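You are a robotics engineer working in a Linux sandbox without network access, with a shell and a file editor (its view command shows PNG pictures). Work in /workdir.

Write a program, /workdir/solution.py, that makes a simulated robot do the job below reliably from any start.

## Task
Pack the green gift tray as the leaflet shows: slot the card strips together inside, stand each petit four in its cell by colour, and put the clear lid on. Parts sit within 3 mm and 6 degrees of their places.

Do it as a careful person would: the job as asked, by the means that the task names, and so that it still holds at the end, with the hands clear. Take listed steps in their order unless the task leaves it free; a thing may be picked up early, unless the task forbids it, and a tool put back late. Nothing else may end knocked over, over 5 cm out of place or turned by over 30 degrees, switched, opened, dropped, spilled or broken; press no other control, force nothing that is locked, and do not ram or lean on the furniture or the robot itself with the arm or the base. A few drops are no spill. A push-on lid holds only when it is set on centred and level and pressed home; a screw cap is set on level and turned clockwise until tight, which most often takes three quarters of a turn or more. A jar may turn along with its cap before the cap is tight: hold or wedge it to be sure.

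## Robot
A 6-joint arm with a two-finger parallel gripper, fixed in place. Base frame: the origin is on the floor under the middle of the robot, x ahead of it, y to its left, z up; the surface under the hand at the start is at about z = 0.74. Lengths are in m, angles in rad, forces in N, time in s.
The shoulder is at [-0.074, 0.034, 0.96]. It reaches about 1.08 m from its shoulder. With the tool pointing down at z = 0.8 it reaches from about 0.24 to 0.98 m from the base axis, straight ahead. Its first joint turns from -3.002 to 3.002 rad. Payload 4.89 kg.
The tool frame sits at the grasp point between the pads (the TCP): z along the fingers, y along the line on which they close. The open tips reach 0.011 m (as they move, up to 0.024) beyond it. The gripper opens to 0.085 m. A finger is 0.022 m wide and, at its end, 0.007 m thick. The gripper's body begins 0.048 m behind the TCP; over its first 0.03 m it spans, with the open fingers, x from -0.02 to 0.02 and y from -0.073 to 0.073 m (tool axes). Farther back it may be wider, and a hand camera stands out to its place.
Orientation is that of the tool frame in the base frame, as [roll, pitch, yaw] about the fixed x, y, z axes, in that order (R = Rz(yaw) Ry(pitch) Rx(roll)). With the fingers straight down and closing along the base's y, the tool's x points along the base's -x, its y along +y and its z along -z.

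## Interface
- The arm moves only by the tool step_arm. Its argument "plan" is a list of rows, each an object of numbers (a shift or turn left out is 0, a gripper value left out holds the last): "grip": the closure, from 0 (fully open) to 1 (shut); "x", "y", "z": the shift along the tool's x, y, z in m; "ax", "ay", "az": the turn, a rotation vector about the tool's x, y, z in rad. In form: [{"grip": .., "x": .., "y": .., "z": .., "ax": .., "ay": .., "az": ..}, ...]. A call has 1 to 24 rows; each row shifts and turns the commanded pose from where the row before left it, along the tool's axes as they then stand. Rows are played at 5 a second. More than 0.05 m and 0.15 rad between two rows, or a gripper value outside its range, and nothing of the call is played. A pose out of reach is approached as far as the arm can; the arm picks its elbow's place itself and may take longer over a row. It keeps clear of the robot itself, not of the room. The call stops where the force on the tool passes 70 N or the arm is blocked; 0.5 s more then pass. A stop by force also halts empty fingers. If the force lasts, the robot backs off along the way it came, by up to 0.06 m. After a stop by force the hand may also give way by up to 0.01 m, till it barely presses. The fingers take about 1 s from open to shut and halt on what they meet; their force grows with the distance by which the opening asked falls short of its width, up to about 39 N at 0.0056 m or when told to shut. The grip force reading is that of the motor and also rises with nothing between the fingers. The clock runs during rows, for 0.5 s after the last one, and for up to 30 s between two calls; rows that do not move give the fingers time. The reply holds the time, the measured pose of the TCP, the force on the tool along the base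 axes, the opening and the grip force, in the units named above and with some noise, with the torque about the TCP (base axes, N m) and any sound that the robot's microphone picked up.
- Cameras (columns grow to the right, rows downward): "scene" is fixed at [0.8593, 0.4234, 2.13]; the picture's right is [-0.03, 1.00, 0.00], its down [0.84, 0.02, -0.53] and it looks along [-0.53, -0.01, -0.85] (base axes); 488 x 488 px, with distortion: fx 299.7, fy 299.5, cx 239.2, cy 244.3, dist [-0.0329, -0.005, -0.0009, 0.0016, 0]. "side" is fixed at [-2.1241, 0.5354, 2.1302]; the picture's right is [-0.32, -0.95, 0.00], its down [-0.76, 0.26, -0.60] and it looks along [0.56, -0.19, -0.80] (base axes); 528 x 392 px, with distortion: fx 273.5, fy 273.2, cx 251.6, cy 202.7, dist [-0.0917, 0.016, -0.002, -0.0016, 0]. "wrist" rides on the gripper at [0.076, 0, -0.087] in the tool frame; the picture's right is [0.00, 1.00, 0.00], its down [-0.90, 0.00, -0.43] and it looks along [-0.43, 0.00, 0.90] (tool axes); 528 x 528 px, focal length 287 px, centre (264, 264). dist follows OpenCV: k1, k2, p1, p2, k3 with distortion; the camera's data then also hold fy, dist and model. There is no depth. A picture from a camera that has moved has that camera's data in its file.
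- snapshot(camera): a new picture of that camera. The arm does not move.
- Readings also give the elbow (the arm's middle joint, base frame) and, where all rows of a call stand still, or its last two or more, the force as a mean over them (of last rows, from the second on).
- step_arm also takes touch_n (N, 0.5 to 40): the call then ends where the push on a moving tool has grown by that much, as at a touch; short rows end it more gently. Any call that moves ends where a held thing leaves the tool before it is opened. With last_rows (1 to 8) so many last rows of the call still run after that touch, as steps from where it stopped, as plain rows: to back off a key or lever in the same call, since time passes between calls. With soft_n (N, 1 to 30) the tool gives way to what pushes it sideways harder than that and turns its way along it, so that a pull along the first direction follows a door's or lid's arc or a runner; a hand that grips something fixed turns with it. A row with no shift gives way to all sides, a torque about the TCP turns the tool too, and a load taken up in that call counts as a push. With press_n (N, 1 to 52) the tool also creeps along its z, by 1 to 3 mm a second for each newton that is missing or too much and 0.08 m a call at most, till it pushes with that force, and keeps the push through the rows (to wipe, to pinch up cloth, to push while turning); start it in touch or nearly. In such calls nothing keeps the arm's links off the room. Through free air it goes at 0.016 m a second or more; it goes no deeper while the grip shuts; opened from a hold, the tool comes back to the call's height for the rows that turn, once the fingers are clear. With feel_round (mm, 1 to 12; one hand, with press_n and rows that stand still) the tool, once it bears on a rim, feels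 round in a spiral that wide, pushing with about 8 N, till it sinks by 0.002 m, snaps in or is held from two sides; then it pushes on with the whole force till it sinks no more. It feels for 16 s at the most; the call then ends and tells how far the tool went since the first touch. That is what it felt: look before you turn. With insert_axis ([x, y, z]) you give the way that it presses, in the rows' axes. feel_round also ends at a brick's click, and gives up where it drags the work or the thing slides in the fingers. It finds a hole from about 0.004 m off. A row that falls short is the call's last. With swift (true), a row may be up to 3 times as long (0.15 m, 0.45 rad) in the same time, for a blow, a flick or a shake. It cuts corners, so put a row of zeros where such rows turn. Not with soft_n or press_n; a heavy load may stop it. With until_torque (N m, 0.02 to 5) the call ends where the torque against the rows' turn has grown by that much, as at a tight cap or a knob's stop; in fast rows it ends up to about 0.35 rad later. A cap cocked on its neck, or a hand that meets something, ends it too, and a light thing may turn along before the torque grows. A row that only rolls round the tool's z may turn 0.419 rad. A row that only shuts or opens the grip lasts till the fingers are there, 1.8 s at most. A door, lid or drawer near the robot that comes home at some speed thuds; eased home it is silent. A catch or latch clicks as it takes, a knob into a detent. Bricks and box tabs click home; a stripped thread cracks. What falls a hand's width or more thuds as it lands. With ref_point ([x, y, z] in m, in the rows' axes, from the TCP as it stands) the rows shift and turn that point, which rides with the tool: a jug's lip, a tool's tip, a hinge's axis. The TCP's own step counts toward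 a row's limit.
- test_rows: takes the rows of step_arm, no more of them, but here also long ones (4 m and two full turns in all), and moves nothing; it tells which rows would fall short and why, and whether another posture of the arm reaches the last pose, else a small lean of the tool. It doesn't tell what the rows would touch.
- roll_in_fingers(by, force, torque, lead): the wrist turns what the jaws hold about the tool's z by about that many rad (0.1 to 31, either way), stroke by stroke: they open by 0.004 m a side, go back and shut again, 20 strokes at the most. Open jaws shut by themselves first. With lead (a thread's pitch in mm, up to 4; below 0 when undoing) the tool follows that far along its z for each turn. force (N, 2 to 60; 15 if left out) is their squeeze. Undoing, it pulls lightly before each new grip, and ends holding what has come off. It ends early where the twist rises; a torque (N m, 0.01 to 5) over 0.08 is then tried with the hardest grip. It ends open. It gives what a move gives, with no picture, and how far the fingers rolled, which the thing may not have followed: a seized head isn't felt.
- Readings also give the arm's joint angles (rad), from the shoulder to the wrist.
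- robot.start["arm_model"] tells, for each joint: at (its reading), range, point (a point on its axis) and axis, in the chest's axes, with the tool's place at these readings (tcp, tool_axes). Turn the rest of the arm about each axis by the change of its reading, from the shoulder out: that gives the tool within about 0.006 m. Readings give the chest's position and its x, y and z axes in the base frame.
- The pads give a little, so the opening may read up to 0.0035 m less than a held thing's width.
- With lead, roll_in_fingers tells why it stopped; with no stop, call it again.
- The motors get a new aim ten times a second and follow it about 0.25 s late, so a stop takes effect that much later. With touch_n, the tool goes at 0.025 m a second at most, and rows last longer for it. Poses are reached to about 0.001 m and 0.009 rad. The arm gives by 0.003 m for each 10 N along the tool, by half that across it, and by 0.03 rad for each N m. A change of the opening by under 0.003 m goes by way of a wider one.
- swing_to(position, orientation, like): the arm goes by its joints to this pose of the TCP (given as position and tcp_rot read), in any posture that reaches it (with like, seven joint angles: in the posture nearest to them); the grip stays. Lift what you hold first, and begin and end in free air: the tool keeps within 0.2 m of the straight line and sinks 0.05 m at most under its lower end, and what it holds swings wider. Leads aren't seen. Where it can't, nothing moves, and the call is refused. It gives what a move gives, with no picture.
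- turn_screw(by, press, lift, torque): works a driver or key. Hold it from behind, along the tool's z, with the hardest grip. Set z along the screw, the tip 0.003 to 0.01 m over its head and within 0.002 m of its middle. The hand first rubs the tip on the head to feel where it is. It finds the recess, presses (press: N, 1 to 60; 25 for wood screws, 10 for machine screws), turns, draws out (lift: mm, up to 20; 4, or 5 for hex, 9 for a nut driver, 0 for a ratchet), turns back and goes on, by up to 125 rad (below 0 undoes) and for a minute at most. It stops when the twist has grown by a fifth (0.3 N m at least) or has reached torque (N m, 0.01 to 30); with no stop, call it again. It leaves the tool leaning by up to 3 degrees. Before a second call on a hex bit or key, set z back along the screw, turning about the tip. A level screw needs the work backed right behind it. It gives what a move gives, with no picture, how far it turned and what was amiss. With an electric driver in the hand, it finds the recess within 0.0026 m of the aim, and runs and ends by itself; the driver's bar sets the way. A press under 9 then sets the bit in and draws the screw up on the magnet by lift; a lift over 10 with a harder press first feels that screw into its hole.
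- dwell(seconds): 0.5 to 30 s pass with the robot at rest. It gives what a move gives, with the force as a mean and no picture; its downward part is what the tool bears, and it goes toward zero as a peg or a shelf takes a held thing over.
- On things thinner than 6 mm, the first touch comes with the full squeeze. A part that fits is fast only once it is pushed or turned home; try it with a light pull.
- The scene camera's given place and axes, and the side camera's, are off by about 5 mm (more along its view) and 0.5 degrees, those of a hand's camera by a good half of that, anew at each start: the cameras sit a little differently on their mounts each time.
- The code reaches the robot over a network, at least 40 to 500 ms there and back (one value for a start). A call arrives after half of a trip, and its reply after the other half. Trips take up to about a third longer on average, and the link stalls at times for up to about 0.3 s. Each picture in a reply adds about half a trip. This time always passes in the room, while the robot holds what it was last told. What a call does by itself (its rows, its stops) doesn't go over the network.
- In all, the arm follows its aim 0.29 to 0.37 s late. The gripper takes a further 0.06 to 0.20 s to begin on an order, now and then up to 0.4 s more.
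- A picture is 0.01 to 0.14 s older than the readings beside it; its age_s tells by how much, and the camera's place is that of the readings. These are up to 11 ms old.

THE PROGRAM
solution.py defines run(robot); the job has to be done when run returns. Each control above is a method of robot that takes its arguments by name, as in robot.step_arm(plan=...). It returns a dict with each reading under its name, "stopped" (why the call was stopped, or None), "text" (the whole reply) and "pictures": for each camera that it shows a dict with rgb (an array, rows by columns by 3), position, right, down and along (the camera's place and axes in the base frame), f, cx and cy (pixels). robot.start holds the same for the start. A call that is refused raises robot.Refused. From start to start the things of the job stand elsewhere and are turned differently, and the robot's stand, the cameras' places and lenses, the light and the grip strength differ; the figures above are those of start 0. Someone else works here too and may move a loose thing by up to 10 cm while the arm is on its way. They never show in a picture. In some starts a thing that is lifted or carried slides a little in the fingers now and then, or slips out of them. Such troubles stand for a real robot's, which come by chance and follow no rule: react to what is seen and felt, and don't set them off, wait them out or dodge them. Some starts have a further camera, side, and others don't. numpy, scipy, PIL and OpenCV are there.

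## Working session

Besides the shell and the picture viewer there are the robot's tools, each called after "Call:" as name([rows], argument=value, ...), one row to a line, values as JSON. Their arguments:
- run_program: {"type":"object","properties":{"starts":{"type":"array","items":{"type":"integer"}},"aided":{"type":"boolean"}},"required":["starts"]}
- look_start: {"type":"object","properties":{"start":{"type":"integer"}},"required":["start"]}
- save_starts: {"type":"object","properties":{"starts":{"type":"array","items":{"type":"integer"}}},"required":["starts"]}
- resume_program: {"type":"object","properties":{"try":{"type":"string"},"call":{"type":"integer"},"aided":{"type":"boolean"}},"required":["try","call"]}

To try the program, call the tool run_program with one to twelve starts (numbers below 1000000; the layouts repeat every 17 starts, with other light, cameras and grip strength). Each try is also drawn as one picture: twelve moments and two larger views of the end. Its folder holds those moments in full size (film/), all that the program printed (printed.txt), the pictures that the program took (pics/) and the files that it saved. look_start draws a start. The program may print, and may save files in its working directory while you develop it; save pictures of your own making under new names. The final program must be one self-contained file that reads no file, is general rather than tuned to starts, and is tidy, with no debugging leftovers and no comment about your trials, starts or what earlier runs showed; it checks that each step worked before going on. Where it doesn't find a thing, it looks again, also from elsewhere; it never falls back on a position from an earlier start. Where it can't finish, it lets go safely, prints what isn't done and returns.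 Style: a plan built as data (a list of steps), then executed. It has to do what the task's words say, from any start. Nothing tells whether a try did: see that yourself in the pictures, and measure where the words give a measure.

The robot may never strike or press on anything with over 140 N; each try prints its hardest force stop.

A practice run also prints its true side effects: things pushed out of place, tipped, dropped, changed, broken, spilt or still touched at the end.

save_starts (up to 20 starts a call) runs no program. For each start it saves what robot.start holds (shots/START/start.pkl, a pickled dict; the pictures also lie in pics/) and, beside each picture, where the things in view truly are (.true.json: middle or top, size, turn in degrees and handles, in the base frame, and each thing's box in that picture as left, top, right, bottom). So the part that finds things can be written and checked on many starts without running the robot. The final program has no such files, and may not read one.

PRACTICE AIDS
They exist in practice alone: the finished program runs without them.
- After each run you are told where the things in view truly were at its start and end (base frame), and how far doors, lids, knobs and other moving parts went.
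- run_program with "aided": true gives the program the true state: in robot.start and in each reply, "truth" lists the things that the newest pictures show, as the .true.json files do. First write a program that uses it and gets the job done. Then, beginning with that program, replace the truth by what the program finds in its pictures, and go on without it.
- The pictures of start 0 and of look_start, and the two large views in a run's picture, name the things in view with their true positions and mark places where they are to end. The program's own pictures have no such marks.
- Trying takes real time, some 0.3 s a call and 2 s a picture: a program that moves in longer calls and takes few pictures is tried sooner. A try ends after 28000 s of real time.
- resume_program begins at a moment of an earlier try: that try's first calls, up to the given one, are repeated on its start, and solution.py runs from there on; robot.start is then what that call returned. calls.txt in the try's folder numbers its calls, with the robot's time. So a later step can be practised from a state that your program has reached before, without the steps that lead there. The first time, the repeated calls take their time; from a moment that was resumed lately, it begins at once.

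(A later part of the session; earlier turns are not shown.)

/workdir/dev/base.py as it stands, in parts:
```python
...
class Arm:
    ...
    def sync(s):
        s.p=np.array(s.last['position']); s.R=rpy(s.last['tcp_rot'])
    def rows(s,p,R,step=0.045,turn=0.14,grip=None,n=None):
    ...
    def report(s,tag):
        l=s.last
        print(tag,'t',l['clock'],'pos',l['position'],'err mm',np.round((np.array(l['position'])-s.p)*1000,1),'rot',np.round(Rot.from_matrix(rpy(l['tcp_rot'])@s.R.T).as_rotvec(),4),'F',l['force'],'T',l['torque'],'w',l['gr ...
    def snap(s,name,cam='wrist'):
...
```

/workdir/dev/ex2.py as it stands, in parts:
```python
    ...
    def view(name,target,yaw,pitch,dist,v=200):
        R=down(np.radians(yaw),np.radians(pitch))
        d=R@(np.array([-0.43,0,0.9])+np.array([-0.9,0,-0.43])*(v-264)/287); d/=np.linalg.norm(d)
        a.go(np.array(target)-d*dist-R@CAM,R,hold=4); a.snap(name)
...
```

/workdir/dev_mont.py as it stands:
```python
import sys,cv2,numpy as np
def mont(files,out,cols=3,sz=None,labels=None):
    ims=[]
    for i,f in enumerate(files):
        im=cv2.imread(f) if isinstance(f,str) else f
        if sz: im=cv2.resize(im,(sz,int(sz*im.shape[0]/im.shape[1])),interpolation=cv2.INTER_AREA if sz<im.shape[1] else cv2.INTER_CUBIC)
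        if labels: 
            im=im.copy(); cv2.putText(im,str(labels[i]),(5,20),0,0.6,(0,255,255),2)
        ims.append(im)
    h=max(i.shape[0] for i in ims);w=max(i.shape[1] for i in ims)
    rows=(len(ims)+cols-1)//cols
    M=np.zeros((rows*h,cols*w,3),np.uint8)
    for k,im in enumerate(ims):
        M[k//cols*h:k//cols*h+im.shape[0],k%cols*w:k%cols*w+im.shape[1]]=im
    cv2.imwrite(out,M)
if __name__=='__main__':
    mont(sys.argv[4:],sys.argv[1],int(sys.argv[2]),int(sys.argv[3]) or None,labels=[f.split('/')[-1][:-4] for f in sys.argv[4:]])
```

```bash
cd /workdir; cut -c1-220 runs/004*/printed.txt | tail -60
```

```text
go t 111.5 pos [0.4765, 0.4597, 0.9301] err mm [1.  0.8 1.9] rot [ 0.0025  0.0023 -0.0019] F [0.7, 0.1, -0.2] T [-0.01, -0.01, -0.01] w 0.085 gf 0.1 pics []
go t 115.6 pos [0.4346, 0.6186, 0.8201] err mm [-0.6  0.   1.5] rot [0.0039 0.0008 0.001 ] F [0.0, 0.6, 1.0] T [0.01, 0.01, 0.0] w 0.085 gf 0.0 pics []
go t 117.8 pos [0.4362, 0.6185, 0.9216] err mm [ 1.  -0.1  3. ] rot [0.0032 0.0033 0.0022] F [-0.1, 0.2, 0.9] T [0.0, 0.0, -0.01] w 0.085 gf 0.0 pics []
go t 119.6 pos [0.6208, 0.6, 0.9006] err mm [0.8 0.  0.6] rot [0.0032 0.0061 0.0002] F [1.0, 0.2, -0.2] T [0.0, 0.0, -0.02] w 0.085 gf 0.0 pics []
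go t 121.0 pos [0.6216, 0.5979, 0.8014] err mm [ 1.6 -2.1  1.4] rot [0.004  0.004  0.0002] F [-0.4, -0.6, 0.2] T [-0.02, -0.02, 0.0] w 0.085 gf 0.1 pics []
dwell t 122.2 pos [0.6217, 0.598, 0.801] err mm [ 1.7 -2.   1. ] rot [0.0054 0.0025 0.0002] F [0.0, 0.5, 0.2] T [0.0, 0.01, 0.0] w 0.085 gf 0.1 pics []
dwell t 123.3 pos [0.6216, 0.598, 0.801] err mm [ 1.6 -2.   1. ] rot [0.0054 0.0025 0.0002] F [0.2, 0.9, 0.0] T [0.0, 0.01, -0.01] w 0.085 gf 0.0 pics []
dwell t 124.5 pos [0.6216, 0.598, 0.801] err mm [ 1.6 -2.   1. ] rot [0.0054 0.0025 0.0002] F [0.3, -0.4, -0.1] T [0.03, 0.01, 0.0] w 0.085 gf 0.1 pics []
dwell t 125.6 pos [0.6217, 0.598, 0.801] err mm [ 1.7 -2.   1. ] rot [0.0054 0.0025 0.0002] F [-0.1, 0.7, 0.2] T [-0.02, 0.0, 0.0] w 0.085 gf 0.0 pics []
dwell t 126.8 pos [0.6217, 0.598, 0.801] err mm [ 1.7 -2.   1. ] rot [0.0054 0.0025 0.0002] F [0.3, 1.2, -0.7] T [0.01, 0.02, 0.03] w 0.085 gf 0.0 pics []
go t 128.1 pos [0.622, 0.5987, 0.801] err mm [ 1.  -1.3  1. ] rot [0.0054 0.0025 0.0002] F [-1.1, -0.2, -0.3] T [0.02, -0.03, -0.01] w 0.085 gf 0.0 pics []
go t 129.5 pos [0.6225, 0.5996, 0.8009] err mm [ 0.5 -0.4  0.9] rot [0.004  0.0011 0.0002] F [-0.7, -0.9, 0.6] T [0.02, 0.01, 0.01] w 0.085 gf 0.1 pics []
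go t 130.9 pos [0.6216, 0.6002, 0.8009] err mm [0.6 0.2 0.9] rot [0.004  0.0011 0.0002] F [-1.0, 0.6, -0.5] T [0.02, -0.04, -0.02] w 0.085 gf 0.1 pics []
go t 132.3 pos [0.6207, 0.6006, 0.8011] err mm [0.7 0.6 1.1] rot [0.004  0.0011 0.0002] F [-0.6, -0.2, 1.4] T [0.0, -0.01, 0.01] w 0.085 gf 0.0 pics []
go t 133.7 pos [0.6207, 0.6006, 0.8011] err mm [0.7 0.1 1.1] rot [0.004  0.0011 0.0002] F [0.2, 0.5, -0.8] T [0.02, 0.01, 0.04] w 0.085 gf 0.0 pics []
go t 135.1 pos [0.6207, 0.6006, 0.801] err mm [0.7 0.6 1. ] rot [0.004  0.0011 0.0002] F [0.3, -0.7, -0.8] T [-0.03, 0.02, -0.02] w 0.085 gf 0.1 pics []
go t 136.5 pos [0.6205, 0.6007, 0.802] err mm [0.5 0.7 1.5] rot [0.004  0.0011 0.0002] F [0.6, -0.1, -0.1] T [-0.01, -0.03, 0.0] w 0.085 gf 0.2 pics []
go t 137.9 pos [0.6205, 0.6007, 0.802] err mm [0.5 0.7 2. ] rot [0.0054 0.0025 0.0002] F [0.1, 0.6, -0.2] T [-0.01, -0.02, -0.01] w 0.085 gf 0.0 pics []
go t 139.9 pos [0.6204, 0.5997, 0.7738] err mm [ 0.4 -0.3  1.8] rot [0.004  0.0011 0.0002] F [-0.3, -0.9, 0.1] T [-0.01, -0.02, 0.01] w 0.085 gf 0.0 pics []
STOP stopped in row 23: the force on the tool changed by as much as was asked; the commanded pose now lies on the row's line, as far along as the tool got
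touch t 145.3 pos [0.6196, 0.6002, 0.751] err mm [0. 0. 0.] rot [0. 0. 0.] F [0.2, 0.3, -0.2] T [-0.03, 0.04, 0.01] w 0.085 gf 0.2 pics []
stopped in row 23: the force on the tool changed by as much as was asked; the commanded pose now lies on the row's line, as far along as the tool got
dwell t 146.5 pos [0.6196, 0.6003, 0.751] err mm [0.  0.1 0. ] rot [0.0028 0.     0.    ] F [-0.4, -0.4, -1.1] T [-0.01, 0.05, -0.01] w 0.085 gf 0.0 pics []
go t 147.9 pos [0.6198, 0.6007, 0.7755] err mm [-0.2  0.7  0.5] rot [ 0.0014 -0.0014 -0.    ] F [0.7, 0.4, 0.5] T [0.01, 0.0, 0.03] w 0.085 gf 0.0 pics []
go t 149.8 pos [0.6198, 0.6007, 0.7724] err mm [-0.2  0.7  0.4] rot [0.0028 0.     0.    ] F [0.8, 0.0, 0.2] T [-0.04, 0.0, 0.03] w 0.059 gf 0.0 pics []
STOP stopped in row 14: the force on the tool changed by as much as was asked; the commanded pose now lies on the row's line, as far along as the tool got
touch t 153.5 pos [0.6204, 0.6006, 0.7592] err mm [0. 0. 0.] rot [0. 0. 0.] F [-0.7, -0.6, 0.5] T [-0.03, -0.02, 0.01] w 0.059 gf 0.0 pics []
stopped in row 14: the force on the tool changed by as much as was asked; the commanded pose now lies on the row's line, as far along as the tool got
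dwell t 154.7 pos [0.6205, 0.6006, 0.7592] err mm [0.1 0.  0. ] rot [0.0028 0.     0.    ] F [-0.5, -0.2, 0.6] T [0.01, -0.01, 0.0] w 0.059 gf 0.0 pics []
go t 156.0 pos [0.6209, 0.599, 0.7751] err mm [ 0.9 -1.   0.1] rot [0.0028 0.     0.    ] F [0.0, 1.0, -0.4] T [0.02, 0.04, -0.02] w 0.059 gf 0.0 pics []
go t 158.0 pos [0.6209, 0.599, 0.7718] err mm [ 0.9 -1.  -0.2] rot [0.0028 0.     0.    ] F [-0.1, -1.0, -0.5] T [-0.04, 0.01, 0.01] w 0.0423 gf 0.0 pics []
STOP stopped in row 12: the force on the tool changed by as much as was asked; the commanded pose now lies on the row's line, as far along as the tool got
touch t 161.4 pos [0.6195, 0.5998, 0.7623] err mm [0. 0. 0.] rot [0. 0. 0.] F [-0.6, 0.4, 1.2] T [0.04, -0.02, -0.02] w 0.0423 gf 0.4 pics []
stopped in row 12: the force on the tool changed by as much as was asked; the commanded pose now lies on the row's line, as far along as the tool got
dwell t 162.6 pos [0.6195, 0.5998, 0.7624] err mm [0.  0.  0.1] rot [ 0.0014 -0.0014 -0.    ] F [0.2, 0.0, 0.2] T [-0.01, -0.03, -0.03] w 0.0423 gf 0.0 pics []
go t 164.0 pos [0.62, 0.5998, 0.7744] err mm [ 0.  -0.2 -0.6] rot [0.0028 0.     0.    ] F [-0.2, -0.1, 0.4] T [-0.03, 0.0, -0.02] w 0.0423 gf 0.0 pics []
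go t 166.0 pos [0.6205, 0.6002, 0.7721] err mm [0.5 0.2 0.1] rot [0.0028 0.     0.    ] F [0.4, -0.4, 0.5] T [-0.02, -0.01, 0.01] w 0.0344 gf 0.1 pics []
STOP stopped in row 11: the force on the tool changed by as much as was asked; the commanded pose now lies on the row's line, as far along as the tool got
touch t 169.0 pos [0.6207, 0.6002, 0.7632] err mm [0. 0. 0.] rot [0. 0. 0.] F [0.9, 0.1, 0.1] T [0.0, -0.01, 0.04] w 0.0344 gf 0.1 pics []
stopped in row 11: the force on the tool changed by as much as was asked; the commanded pose now lies on the row's line, as far along as the tool got
dwell t 170.2 pos [0.6207, 0.6002, 0.7632] err mm [0. 0. 0.] rot [0.0028 0.     0.    ] F [0.0, 0.1, 0.0] T [-0.02, 0.01, -0.01] w 0.0344 gf 0.0 pics []
go t 171.6 pos [0.6195, 0.6007, 0.7755] err mm [-0.5  0.7  0.5] rot [0.0028 0.     0.    ] F [0.3, -0.4, 0.4] T [-0.02, 0.01, -0.01] w 0.0344 gf 0.0 pics []
go t 173.5 pos [0.6196, 0.6009, 0.7753] err mm [-0.4  0.9  3.3] rot [ 0.0014 -0.0014 -0.    ] F [-0.4, -0.2, 6.2] T [-0.02, 0.03, -0.01] w 0.0325 gf 33.8 pics []
STOP stopped in row 2: the force on the tool changed by as much as was asked; the commanded pose now lies on the row's line, as far along as the tool got
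touch t 174.8 pos [0.6197, 0.6009, 0.7754] err mm [0. 0. 0.] rot [0. 0. 0.] F [-0.1, 0.3, 0.2] T [-0.01, -0.01, 0.0] w 0.0325 gf 33.7 pics []
stopped in row 2: the force on the tool changed by as much as was asked; the commanded pose now lies on the row's line, as far along as the tool got
dwell t 176.0 pos [0.6197, 0.6009, 0.7754] err mm [0. 0. 0.] rot [0. 0. 0.] F [-0.8, 0.4, 0.2] T [-0.01, -0.04, 0.0] w 0.0325 gf 33.3 pics []
go t 177.4 pos [0.6193, 0.5999, 0.7756] err mm [-0.7 -0.1  0.6] rot [0. 0. 0.] F [0.7, 1.2, 2.7] T [0.02, -0.02, -0.02] w 0.0325 gf 33.4 pics []
go t 179.4 pos [0.6197, 0.5997, 0.7756] err mm [-0.3 -0.3  3.6] rot [0.0021 0.0007 0.    ] F [0.4, 1.8, 8.1] T [0.04, 0.05, -0.01] w 0.0325 gf 34.0 pics []
STOP stopped in row 4: the force on the tool changed by as much as was asked; the commanded pose now lies on the row's line, as far along as the tool got
touch t 181.0 pos [0.6197, 0.5994, 0.7757] err mm [0. 0. 0.] rot [0. 0. 0.] F [0.2, 0.5, 1.6] T [0.01, -0.01, 0.04] w 0.0325 gf 33.7 pics []
stopped in row 4: the force on the tool changed by as much as was asked; the commanded pose now lies on the row's line, as far along as the tool got
dwell t 182.1 pos [0.6197, 0.5995, 0.7757] err mm [0.  0.1 0. ] rot [0. 0. 0.] F [0.9, 0.3, 0.0] T [-0.01, -0.03, 0.02] w 0.0325 gf 33.8 pics []
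go t 183.5 pos [0.6206, 0.5993, 0.7754] err mm [ 0.6 -0.7  0.4] rot [0.0014 0.0014 0.    ] F [-1.2, 0.3, 2.4] T [-0.02, -0.04, 0.01] w 0.0325 gf 33.0 pics []
go t 185.5 pos [0.6211, 0.6, 0.7753] err mm [1.1 0.  3.3] rot [-0.0014 -0.0014 -0.    ] F [-0.3, -2.2, 9.7] T [-0.09, 0.0, 0.02] w 0.0325 gf 33.3 pics []
STOP stopped in row 4: the force on the tool changed by as much as was asked; the commanded pose now lies on the row's line, as far along as the tool got
touch t 187.2 pos [0.6211, 0.6, 0.7755] err mm [0. 0. 0.] rot [0. 0. 0.] F [1.0, -0.3, 1.1] T [0.0, 0.0, 0.0] w 0.0325 gf 33.7 pics []
stopped in row 4: the force on the tool changed by as much as was asked; the commanded pose now lies on the row's line, as far along as the tool got
dwell t 188.4 pos [0.6211, 0.6, 0.7755] err mm [0. 0. 0.] rot [0. 0. 0.] F [-0.5, 0.1, 1.5] T [0.01, 0.01, 0.02] w 0.0325 gf 33.9 pics []
go t 189.8 pos [0.6202, 0.6004, 0.7754] err mm [0.2 0.4 0.4] rot [0. 0. 0.] F [0.6, 0.2, 2.0] T [0.01, -0.02, 0.03] w 0.0325 gf 33.7 pics []
```

```bash
cd /workdir; R=runs/004_start15; python3 dev_mont.py v/a.png 4 450 $R/tray_??.png $R/guide*.png; python3 dev_mont.py v/b.png 2 900 $R/guide_?.png $R/pf_side.png $R/grip_10.png; head -32 $R/printed.txt | cut -c1-130
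```

```text
go t 2.6 pos [0.5954, 0.1448, 0.9088] err mm [0.4 1.8 0.5] rot [-0.0006 -0.      0.0004] F [0.1, 0.6, -0.4] T [-0.02, 0.0, -0.01] 
go t 5.2 pos [0.6602, 0.1428, 0.8826] err mm [ 0.9 -0.2  0.9] rot [-0.0005 -0.0033  0.0018] F [-1.1, 0.6, -0.2] T [0.0, 0.01, 0.02
go t 7.4 pos [0.6918, 0.1432, 0.8534] err mm [1.6 0.2 0.1] rot [ 0.0043 -0.0031  0.    ] F [0.2, 0.0, 0.1] T [0.01, 0.01, -0.01] w
go t 10.9 pos [0.5832, 0.1588, 0.9391] err mm [0.5 0.1 1.3] rot [ 0.0025 -0.0003 -0.0018] F [-0.4, -0.4, 0.2] T [0.03, -0.02, 0.01
go t 14.0 pos [0.5668, 0.1651, 0.9378] err mm [-0.2 -0.1  0. ] rot [ 0.002   0.0016 -0.0022] F [0.3, 0.0, -0.4] T [0.04, -0.05, -0
go t 16.6 pos [0.567, 0.2474, 0.9309] err mm [0.  0.1 0.7] rot [0.0033 0.0015 0.0041] F [0.9, -0.1, -0.2] T [-0.04, 0.0, 0.04] w 0
go t 19.6 pos [0.5293, 0.1812, 0.9323] err mm [ 0.8 -0.3  1.2] rot [-0.0014 -0.0006  0.0013] F [0.5, -0.2, 0.7] T [-0.01, 0.0, -0.
go t 22.3 pos [0.516, 0.1621, 0.9112] err mm [0.5 0.3 0.1] rot [-0.0009  0.002  -0.0002] F [0.4, 0.6, -0.7] T [0.0, -0.01, -0.01] 
go t 26.7 pos [0.5618, 0.1346, 0.9389] err mm [0.2 0.9 0.1] rot [ 0.0012 -0.0048  0.0028] F [0.1, 0.2, 0.1] T [0.0, 0.0, 0.02] w 0
go t 30.2 pos [0.5536, 0.1433, 0.9107] err mm [0.6 0.3 0.5] rot [ 0.0015 -0.0002  0.004 ] F [0.4, 0.7, 0.1] T [0.0, 0.0, 0.01] w 0
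go t 33.2 pos [0.5833, 0.1271, 0.9381] err mm [ 0.6 -0.2  0.3] rot [ 0.004  -0.0011  0.0048] F [-0.1, 0.0, 0.1] T [0.01, -0.04, 0.
go t 36.3 pos [0.5677, 0.1203, 0.938] err mm [ 0.7 -0.5  0.2] rot [ 0.004  -0.0056  0.0002] F [-0.4, -0.3, -0.6] T [-0.02, -0.02, 
go t 38.9 pos [0.5677, 0.0381, 0.9306] err mm [ 0.7 -0.6  0.4] rot [ 0.0037 -0.0014  0.0025] F [-0.1, 0.3, -0.7] T [0.01, 0.0, 0.0
go t 42.0 pos [0.5289, 0.104, 0.9318] err mm [ 0.4 -0.5  0.7] rot [ 0.0013 -0.0008  0.0007] F [-0.2, -0.5, -0.9] T [0.0, -0.03, 0.
go t 45.0 pos [0.5737, 0.0014, 0.7927] err mm [1.6 0.3 0. ] rot [ 0.0019  0.0017 -0.0017] F [-0.2, -0.6, 0.5] T [0.01, -0.02, -0.0
go t 47.5 pos [0.5748, -0.0262, 0.7883] err mm [1.7 0.9 1.5] rot [ 0.0021 -0.0033  0.0001] F [-0.5, 0.5, -0.2] T [-0.01, 0.0, -0.0
go t 49.1 pos [0.5737, -0.0291, 0.8866] err mm [ 0.6 -2.  -0.2] rot [ 0.0001 -0.0053  0.0004] F [-0.5, 0.6, -0.5] T [0.0, -0.01, 0
go t 51.5 pos [0.5068, -0.159, 0.9275] err mm [ 1.8  1.6 -0.7] rot [ 0.004  -0.0004  0.0032] F [0.2, 0.0, 0.0] T [-0.01, -0.01, 0.
go t 54.1 pos [0.4925, -0.2266, 0.9001] err mm [ 0.6  1.3 -1.3] rot [ 0.0037 -0.0002  0.0014] F [-0.1, 0.0, 0.7] T [0.0, -0.01, 0.
go t 58.4 pos [0.5326, -0.141, 0.9473] err mm [ 0.8 -1.8 -0.5] rot [ 0.0031 -0.0026  0.0004] F [0.3, 0.1, -0.6] T [-0.01, -0.01, -
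go t 61.0 pos [0.6126, -0.1551, 0.9401] err mm [ 0.2 -0.2 -0.1] rot [ 0.0056 -0.0024 -0.0024] F [0.4, 0.2, -0.2] T [0.0, -0.01, 0.
go t 65.2 pos [0.5143, -0.1095, 0.9277] err mm [-0.7 -0.1 -0.5] rot [ 0.0042 -0.0045 -0.0002] F [-0.3, 0.2, -0.6] T [-0.01, -0.01,
go t 67.5 pos [0.5064, -0.153, 0.9274] err mm [-0.1  0.  -1.8] rot [0.0009 0.0034 0.0007] F [0.3, -0.2, 0.3] T [0.02, -0.01, -0.01
go t 70.9 pos [0.4059, 0.1727, 0.961] err mm [ 0.9 -0.3  2.8] rot [0.005  0.0036 0.0038] F [0.3, 0.2, 0.1] T [-0.03, -0.01, -0.02]
go t 74.0 pos [0.4241, 0.1658, 0.9598] err mm [0.7 0.4 1.6] rot [0.0061 0.0004 0.0052] F [0.2, -0.1, -0.7] T [0.02, -0.02, 0.01] w
go t 77.0 pos [0.4389, 0.1467, 0.9202] err mm [ 0.2 -0.3  1.3] rot [0.0076 0.     0.0056] F [0.8, 0.7, -0.3] T [0.01, -0.01, 0.0] 
go t 79.7 pos [0.4902, 0.147, 0.8939] err mm [0.2 0.  1.3] rot [ 0.0051 -0.0053  0.0032] F [0.0, 0.1, 0.6] T [-0.01, -0.01, 0.0] w
go t 82.7 pos [0.3929, 0.1475, 0.9241] err mm [0.3 0.5 1.4] rot [0.0062 0.0011 0.0038] F [0.0, 0.4, -0.1] T [-0.02, 0.03, 0.01] w 
go t 86.1 pos [0.4175, 0.1247, 0.9594] err mm [-0.5  0.2  1.2] rot [ 0.0008 -0.0014  0.0056] F [-1.0, -0.9, -0.7] T [0.0, -0.03, -
go t 90.4 pos [0.3763, 0.1301, 0.9193] err mm [ 0.5 -0.   0.4] rot [0.0014 0.0008 0.0014] F [-0.1, 0.5, 0.4] T [0.04, -0.04, 0.0] 
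go t 94.6 pos [0.4142, 0.1311, 0.9975] err mm [ 0.  -0.   0.1] rot [ 0.0043  0.0006 -0.0004] F [0.0, 0.1, -0.5] T [-0.04, -0.01, 0
go t 98.1 pos [0.525, 0.4518, 0.9304] err mm [-1.   1.8  2.2] rot [ 0.0056 -0.003  -0.0016] F [0.7, -0.4, 0.1] T [0.01, 0.01, 0.01
```

View /workdir/v/a.png

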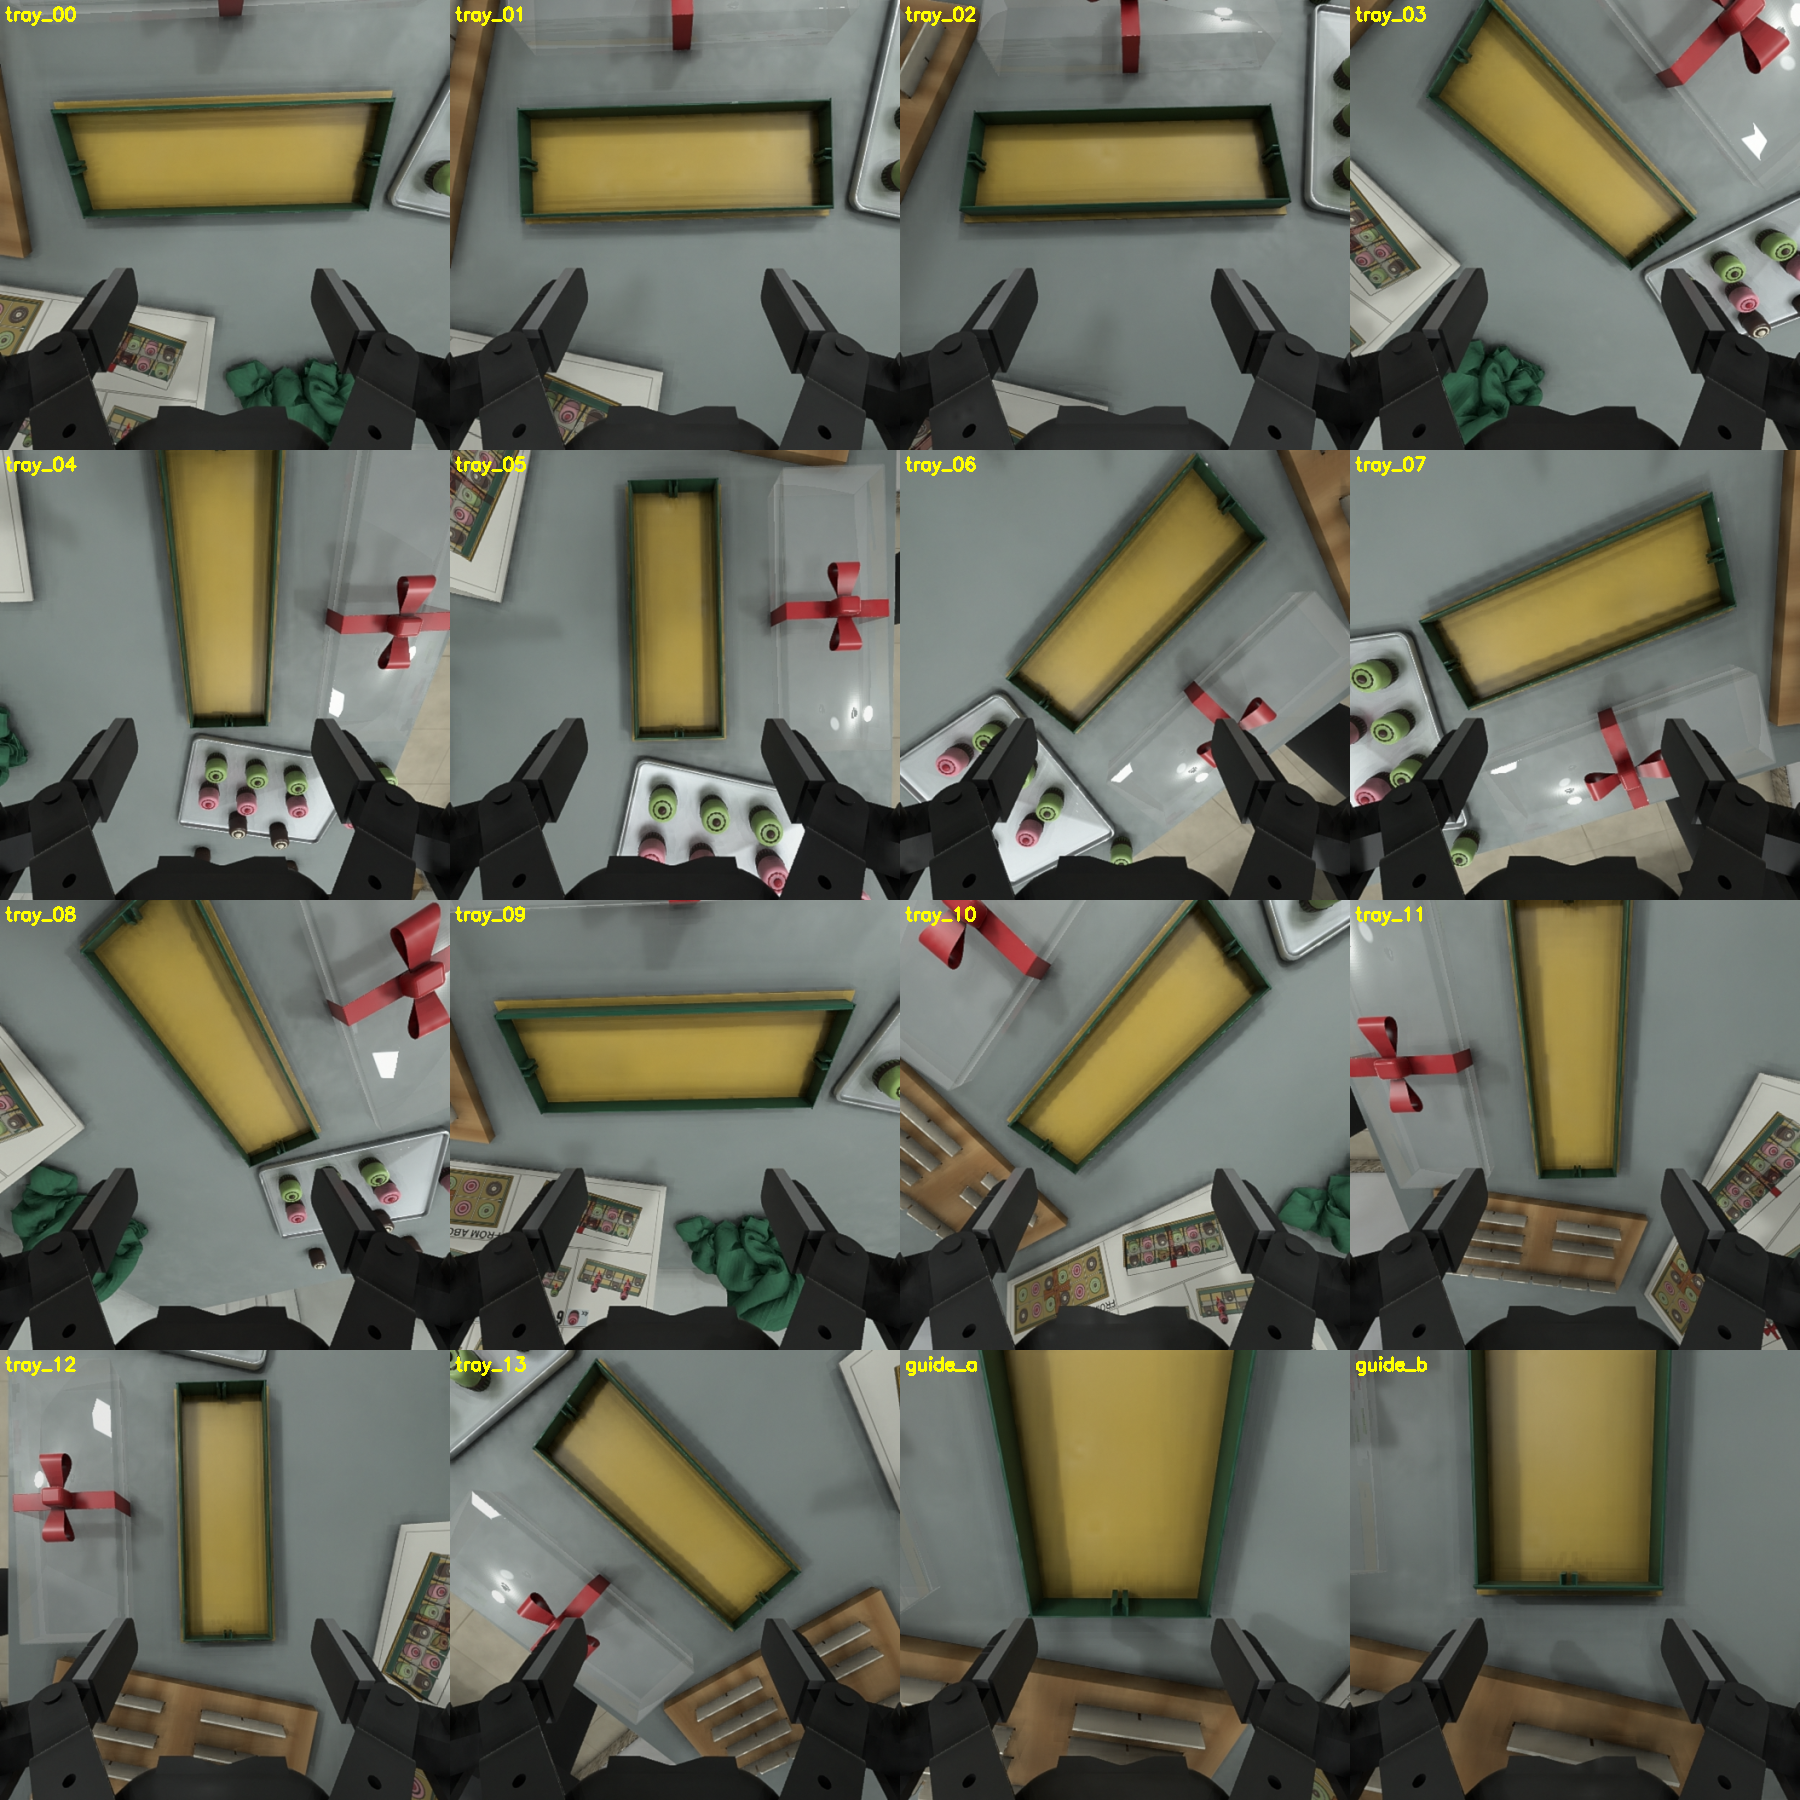

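View /workdir/v/b.png

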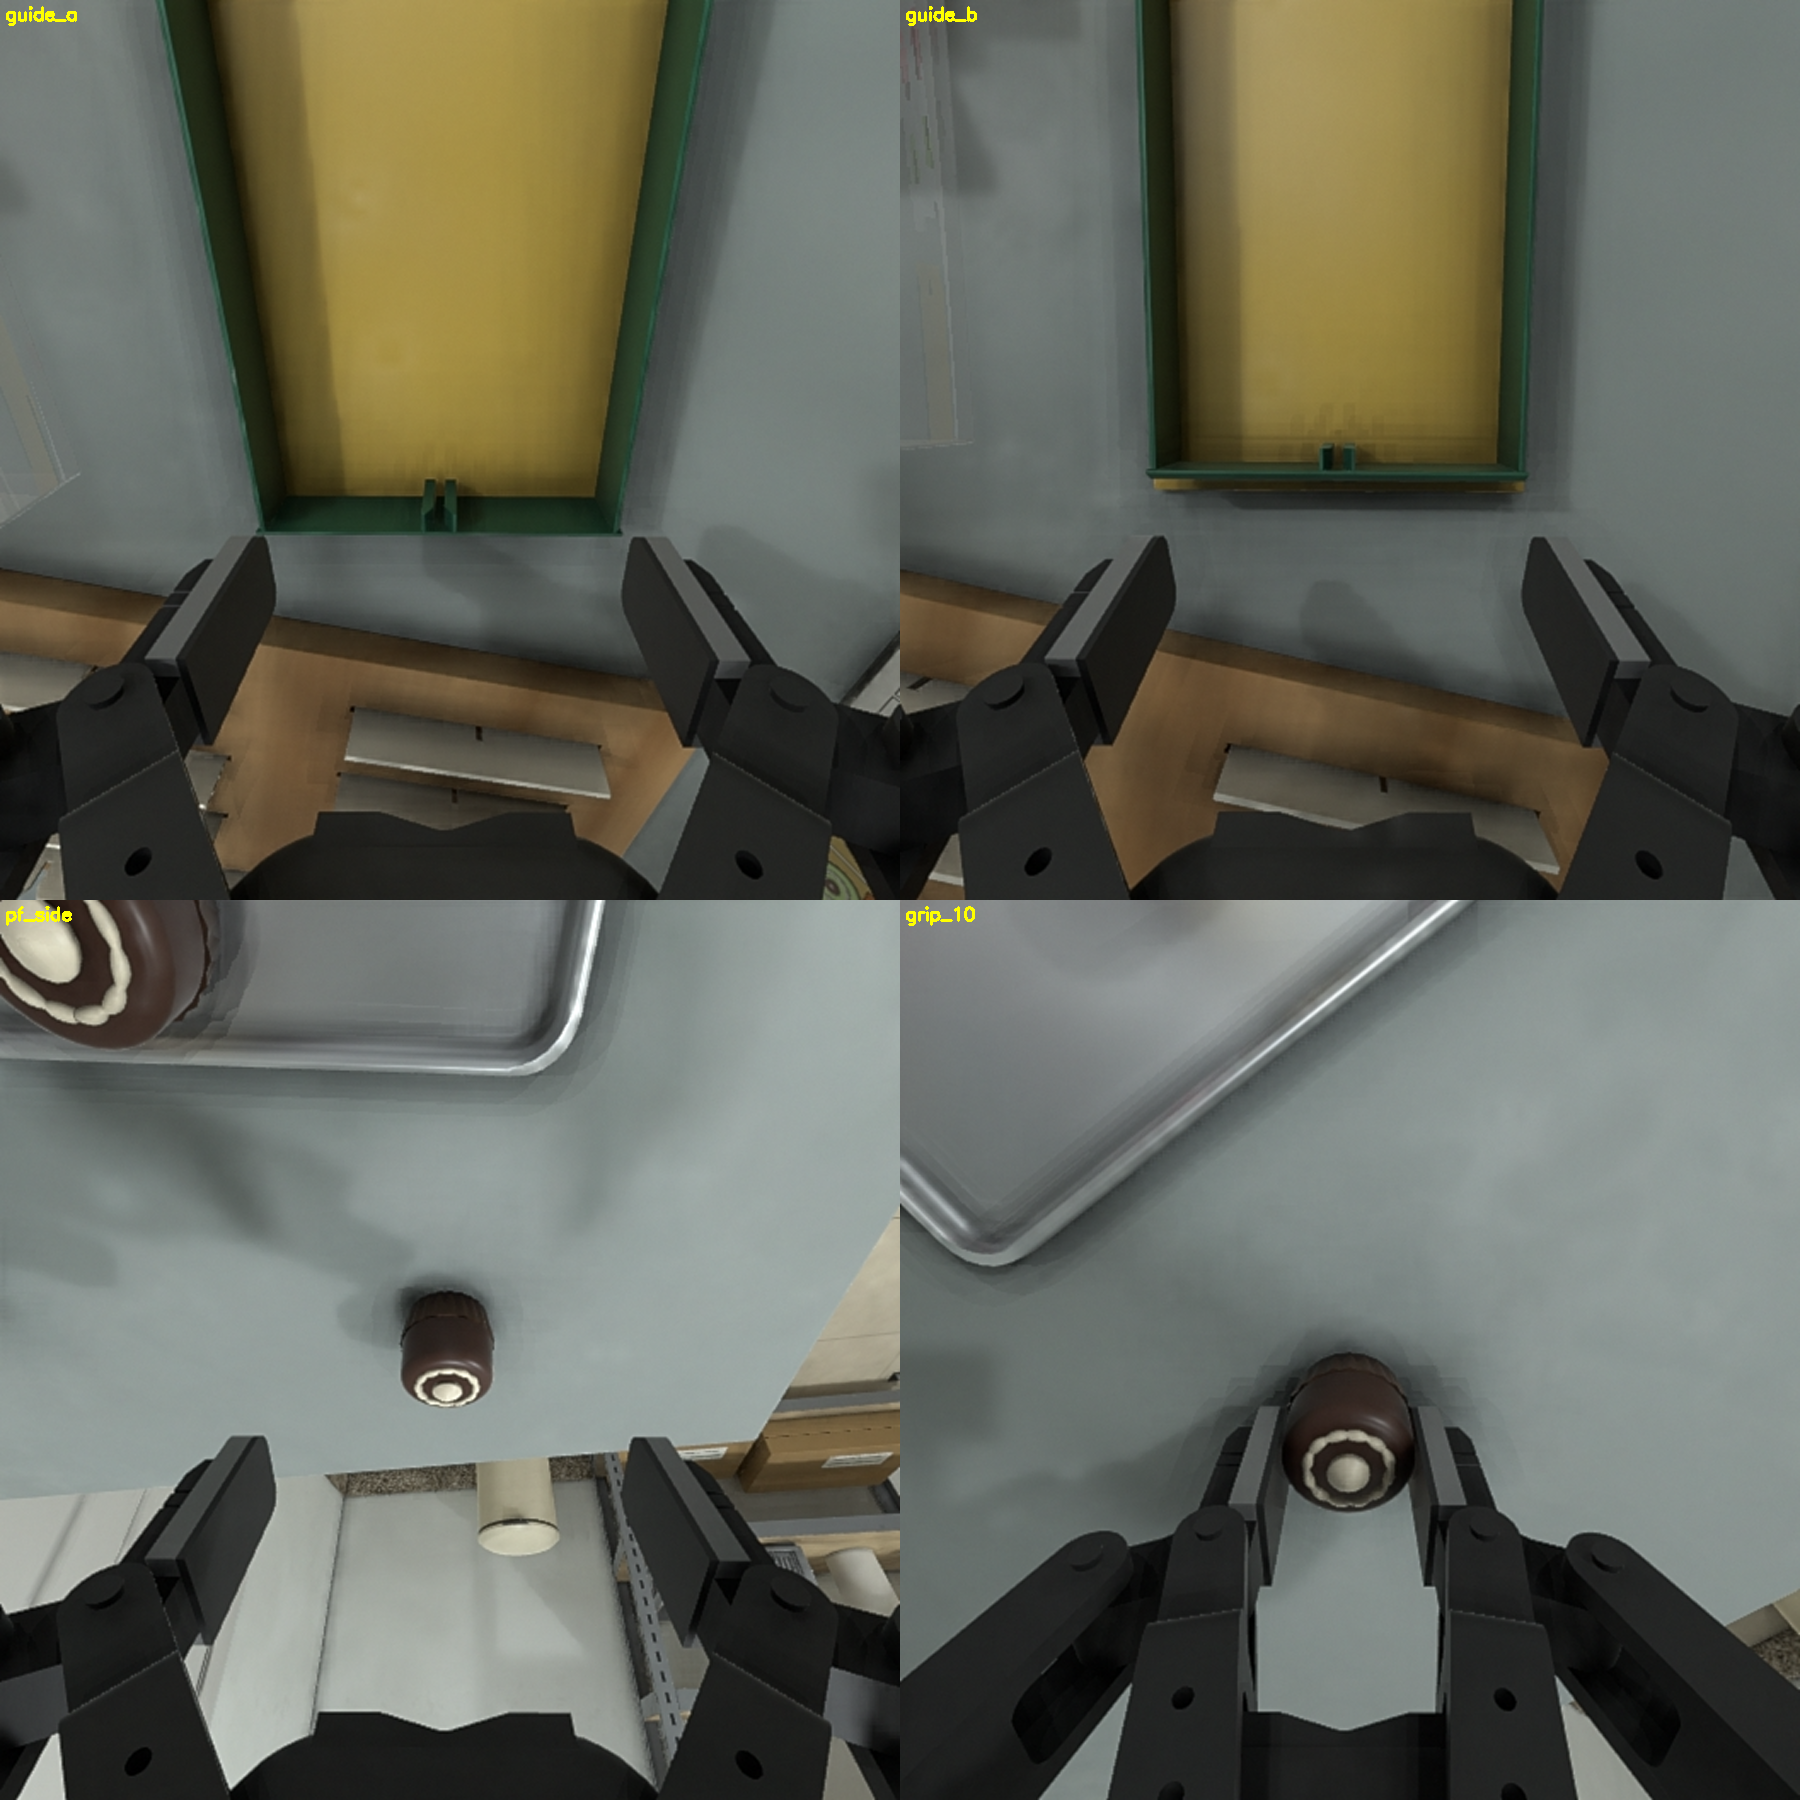

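```bash
cd /workdir; cat > dev/fit1.py <<'E'
import sys,glob;sys.path.insert(0,'dev')
from base import *
from scipy.optimize import least_squares
from scipy.ndimage import map_coordinates, gaussian_filter1d
class View:
    def __init__(s,f):
        r=pickle.load(open(f,'rb')); p=r['pictures']['wrist']; s.r=r
        s.rgb=p['rgb'];s.c0=np.array(p['position']);M=np.stack([p['right'],p['down'],p['along']],1)
        U,_,V=np.linalg.svd(M); s.R0=U@V; s.f=p['f']; s.pp=np.array([p['cx'],p['cy']])
        s.set(np.zeros(6))
    def set(s,h):
        s.c=s.c0+s.R0@h[:3]; s.R=s.R0@Rot.from_rotvec(h[3:6]).as_matrix()
    def proj(s,P):
        q=(P-s.c)@s.R; return s.pp-0.5+s.f*q[...,:2]/q[...,2:]
    def hit(s,uv,z):
        d=np.concatenate([(np.array(uv)-s.pp+.5)/s.f,[1]])@s.R.T; return s.c+d*(z-s.c[2])/d[2]
def edges(img,a,b,reach):
    # a: Nx2 points, b: Nx2 unit normals (toward bright); returns offset, strength
    t=np.arange(-reach-2,reach+2.01,0.5); tan=np.stack([-b[:,1],b[:,0]],1)
    pts=a[:,None,None]+b[:,None,None]*t[None,:,None,None]+tan[:,None,None]*np.arange(-2,3)[None,None,:,None]
    pr=map_coordinates(img,[pts[...,1],pts[...,0]],order=1,mode='nearest').mean(2)
    g=gaussian_filter1d(pr,1.2,axis=1,order=1)*2
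    k=np.argmax(g[:,4:-4],1)+4; i=np.arange(len(a))
    y0,y1,y2=g[i,k-1],g[i,k],g[i,k+1]
    off=t[k]+0.5*np.clip(0.5*(y0-y2)/np.minimum(y0-2*y1+y2,-1e-9),-1,1)
    return off,y1
def place(pose,P):
    c,s=np.cos(pose[2]),np.sin(pose[2])
    return np.stack([pose[0]+c*P[...,0]-s*P[...,1],pose[1]+s*P[...,0]+c*P[...,1],pose[3]+P[...,2]],-1)
def fingers(uv):
    u,v=uv[:,0],uv[:,1]
    return (v>305)&((np.abs(u-264)>85)|(v>440))|(u<6)|(v<6)|(u>521)
def tray_pts(view,pose,g):
    # returns list of (axis,sign,s,kind) ; kind: outer/inner, top/bottom
    c=view.c-[pose[0],pose[1],0]; cl=np.array([np.cos(pose[2])*c[0]+np.sin(pose[2])*c[1],-np.sin(pose[2])*c[0]+np.cos(pose[2])*c[1]])
    out=[]
    for ax in (0,1):
        for sg in (-1,1):
            ss=np.linspace(-.13,.13,40) if ax==1 else np.r_[np.linspace(-.04,-.012,10),np.linspace(.012,.04,10)]
            d=sg*cl[ax]-g[ax]
            for s in ss:
                out.append((ax,sg,s,1,d<0.003)); out.append((ax,sg,s,0,d>0))
    return np.array(out,float)
def tray_xyz(K,g,shift=0):
    ax=K[:,0].astype(int); outer=K[:,3]; top=K[:,4]
    w=np.array(g[:2])[ax]+outer*g[2]+shift*(2*outer-1)+top*(2*outer-1)*g[5]
    P=np.zeros((len(K),3)); i=np.arange(len(K))
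    P[i,ax]=K[:,1]*w; P[i,1-ax]=K[:,2]; P[:,2]=np.where(top>0,g[3],g[4])
    return P
if __name__=='__main__':
    V=[View(f) for f in sorted(glob.glob('runs/004_start15/tray_*.pkl')+glob.glob('runs/004_start15/guide_*.pkl'))]
    x=np.r_[np.zeros(6),0.567,0.143,np.radians(-88),0.74, 0.145,0.049,0.0015,0.024,0.002,0,0,0]
    for reach in (8,5,3,2,2):
        obs=[]
        for v in V:
            v.set(x[:6]); pose=x[6:10]; g=x[10:16]
            K=tray_pts(v,pose,g); a=v.proj(place(pose,tray_xyz(K,g)))
            K2=K.copy();K2[:,2]+=1e-3; t=v.proj(place(pose,tray_xyz(K2,g)))-a; n=np.stack([-t[:,1],t[:,0]],1); n/=np.linalg.norm(n,axis=1)[:,None]
            n*=np.sign(((v.proj(place(pose,tray_xyz(K,g,1e-3)))-a)*n).sum(1))[:,None]
            off,st=edges(v.rgb[...,0].astype(float),a,n,reach)
            ok=~fingers(a)&(st>5)&~((K[:,3]==0)&(K[:,4]==1)&False)
            obs.append((v,K[ok],(a+n*off[:,None])[ok],n[ok]))
        def res(x,split=False):
            r=[]
            for v,K,m,n in obs:
                v.set(x[:6]); v.f=286.8+x[17]; r.append(((v.proj(place(x[6:10],tray_xyz(K,x[10:16])))-m)*n).sum(1)+x[16])
            if split: return r
            return np.r_[np.concatenate(r),(x[13]-0.024)*1e6,x[17]*float(sys.argv[1])]
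        s=least_squares(res,x,loss='soft_l1',f_scale=0.2,x_scale='jac'); x=s.x
        print(reach,np.round(x[:3]*1e3,2),np.round(np.degrees(x[3:6]),3),np.round(x[6:8],5),np.degrees(x[8]).round(3),x[9].round(5),np.round(x[10:16]*1e3,2),x[16:].round(3),np.median(np.abs(s.fun)))
    for (v,K,m,n),r in zip(obs,res(x,True)):
        print(' '.join('%5.2f'%np.median(r[(K[:,0]==ax)&(K[:,1]==sg)&(K[:,3]==o)]) if ((K[:,0]==ax)&(K[:,1]==sg)&(K[:,3]==o)).any() else '  -  ' for ax in (0,1) for sg in (-1,1) for o in (0,1)))
    np.save('dev/x15.npy',x)
E
python3 dev/fit1.py 0.01;python3 dev/fit1.py 1000 | head -5
```

```text
8 [ 0.88 -0.24  2.17] [ 0.152 -0.284 -0.033] [0.56729 0.14114] -88.315 0.73752 [143.78  48.16   3.06  24.     6.92  -0.24] [ 0.06  -0.175] 0.25155542438558554
5 [ 1.3  -0.44  2.61] [ 0.134 -0.356 -0.108] [0.56729 0.14138] -88.259 0.73735 [143.75  47.99   3.22  24.     7.34  -0.26] [ 0.036 -0.261] 0.23347031139945026
3 [ 1.49 -0.49  2.74] [ 0.147 -0.393 -0.134] [0.56726 0.14154] -88.254 0.73718 [143.79  48.06   2.98  24.     7.54  -0.21] [0.106 0.096] 0.19720673488280155
2 [ 1.53 -0.55  2.72] [ 0.143 -0.396 -0.156] [0.56723 0.14156] -88.244 0.73717 [143.74  48.04   2.98  24.     7.4   -0.15] [0.029 0.288] 0.17736182212238688
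2 [ 1.53 -0.56  2.75] [ 0.143 -0.396 -0.155] [0.56723 0.14156] -88.247 0.73716 [ 1.4374e+02  4.8040e+01  2.9700e+00  2.4000e+01  7.3800e+00 -1.4000e-01] [0.026 0.286] 0.1723843348183486
  -     -    0.10 -0.48  0.12 -0.40 -0.14  0.41
  -     -    0.10  0.35 -0.41  0.09  0.55 -0.71
-0.05  0.21  0.42 -0.29  1.44 -0.07  0.03  0.01
 0.83 -0.58 -0.13  0.30  0.00  1.08  0.23  0.97
 0.64 -0.52  0.04 -0.05 -0.06 -0.02 -0.61 -0.37
 0.28  0.14  0.16  2.45 -0.51  0.34  0.30 -0.62
 0.22 -0.13   -     -    0.16 -0.31 -0.15  0.13
-2.47 -0.33 -0.19 -0.08 -0.02  0.10  0.02  0.02
-1.21  0.57  0.21  1.05 -0.05  0.09  0.04 -0.09
-2.47  0.09  0.04  0.93 -0.11  0.05  0.04 -0.16
 0.16 -0.25  0.11  0.36  0.51  0.02 -0.12  0.07
 0.42 -0.21  0.16 -0.03 -0.95 -0.19 -0.12  0.15
-0.98  1.33  0.03  0.12 -0.40 -0.12 -0.06  0.04
  -     -    0.10  0.03 -0.16 -0.06 -0.03 -0.11
 0.15 -0.42  0.08 -1.36  0.14 -0.12 -0.10  0.04
-0.14  0.58  0.11  0.57  0.08 -0.15 -0.04 -0.03
8 [ 0.88 -0.28  2.1 ] [ 0.148 -0.284 -0.037] [0.56729 0.14115] -88.31 0.7375 [143.74  48.15   3.06  24.     6.92  -0.23] [ 0.058 -0.   ] 0.252053607994431
5 [ 1.31 -0.53  2.57] [ 0.126 -0.36  -0.11 ] [0.56729 0.14138] -88.258 0.73731 [143.67  47.98   3.19  24.     7.35  -0.26] [ 0.046 -0.   ] 0.22999137214770143
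3 [ 1.48 -0.46  2.76] [ 0.15  -0.393 -0.132] [0.56726 0.14155] -88.255 0.73718 [143.82  48.07   2.98  24.     7.54  -0.21] [0.109 0.   ] 0.19534267357197965
2 [ 1.52 -0.46  2.78] [ 0.152 -0.395 -0.153] [0.56724 0.14156] -88.247 0.7372 [143.84  48.08   2.98  24.     7.4   -0.16] [0.032 0.   ] 0.17545114646109244
2 [ 1.52 -0.47  2.81] [ 0.151 -0.395 -0.154] [0.56723 0.14156] -88.248 0.7372 [143.83  48.07   2.97  24.     7.38  -0.15] [0.029 0.   ] 0.17296788223424187
```

```bash
cd /workdir; cat > dev/crop.py <<'E'
import cv2,sys,numpy as np
sys.path.insert(0,'.')
from dev_mont import mont
def crop(f,u,v,r,sz=600,gain=1.0):
    im=cv2.imread(f) if isinstance(f,str) else f
    im=cv2.copyMakeBorder(im,r,r,r,r,cv2.BORDER_CONSTANT)[v:v+2*r,u:u+2*r]
    im=np.clip(255*(im/255.)**(1/gain),0,255).astype(np.uint8)
    return cv2.resize(im,(sz,sz),interpolation=cv2.INTER_CUBIC)
E
python3 -c "
import sys;sys.path.insert(0,'dev')
from crop import *
R='runs/004_start15/'
mont([crop(R+'guide_a.png',258,295,30,gain=1.5),crop(R+'guide_a.png',350,295,30,gain=1.5),crop(R+'guide_b.png',258,270,30,gain=1.5),crop(R+'guide_b.png',350,270,30,gain=1.5),crop(R+'tray_09.png',75,140,35,gain=1.5),crop(R+'tray_02.png',440,235,35,gain=1.5),crop('runs/003_start15/tray_side.png',45,290,35,gain=1.5),crop('runs/003_start15/rack_short.png',410,150,35,gain=1.5),crop('runs/003_start15/rack_side.png',340,105,35,gain=1.5)],'v/a.png',3)"
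```

```text
(no output)
```

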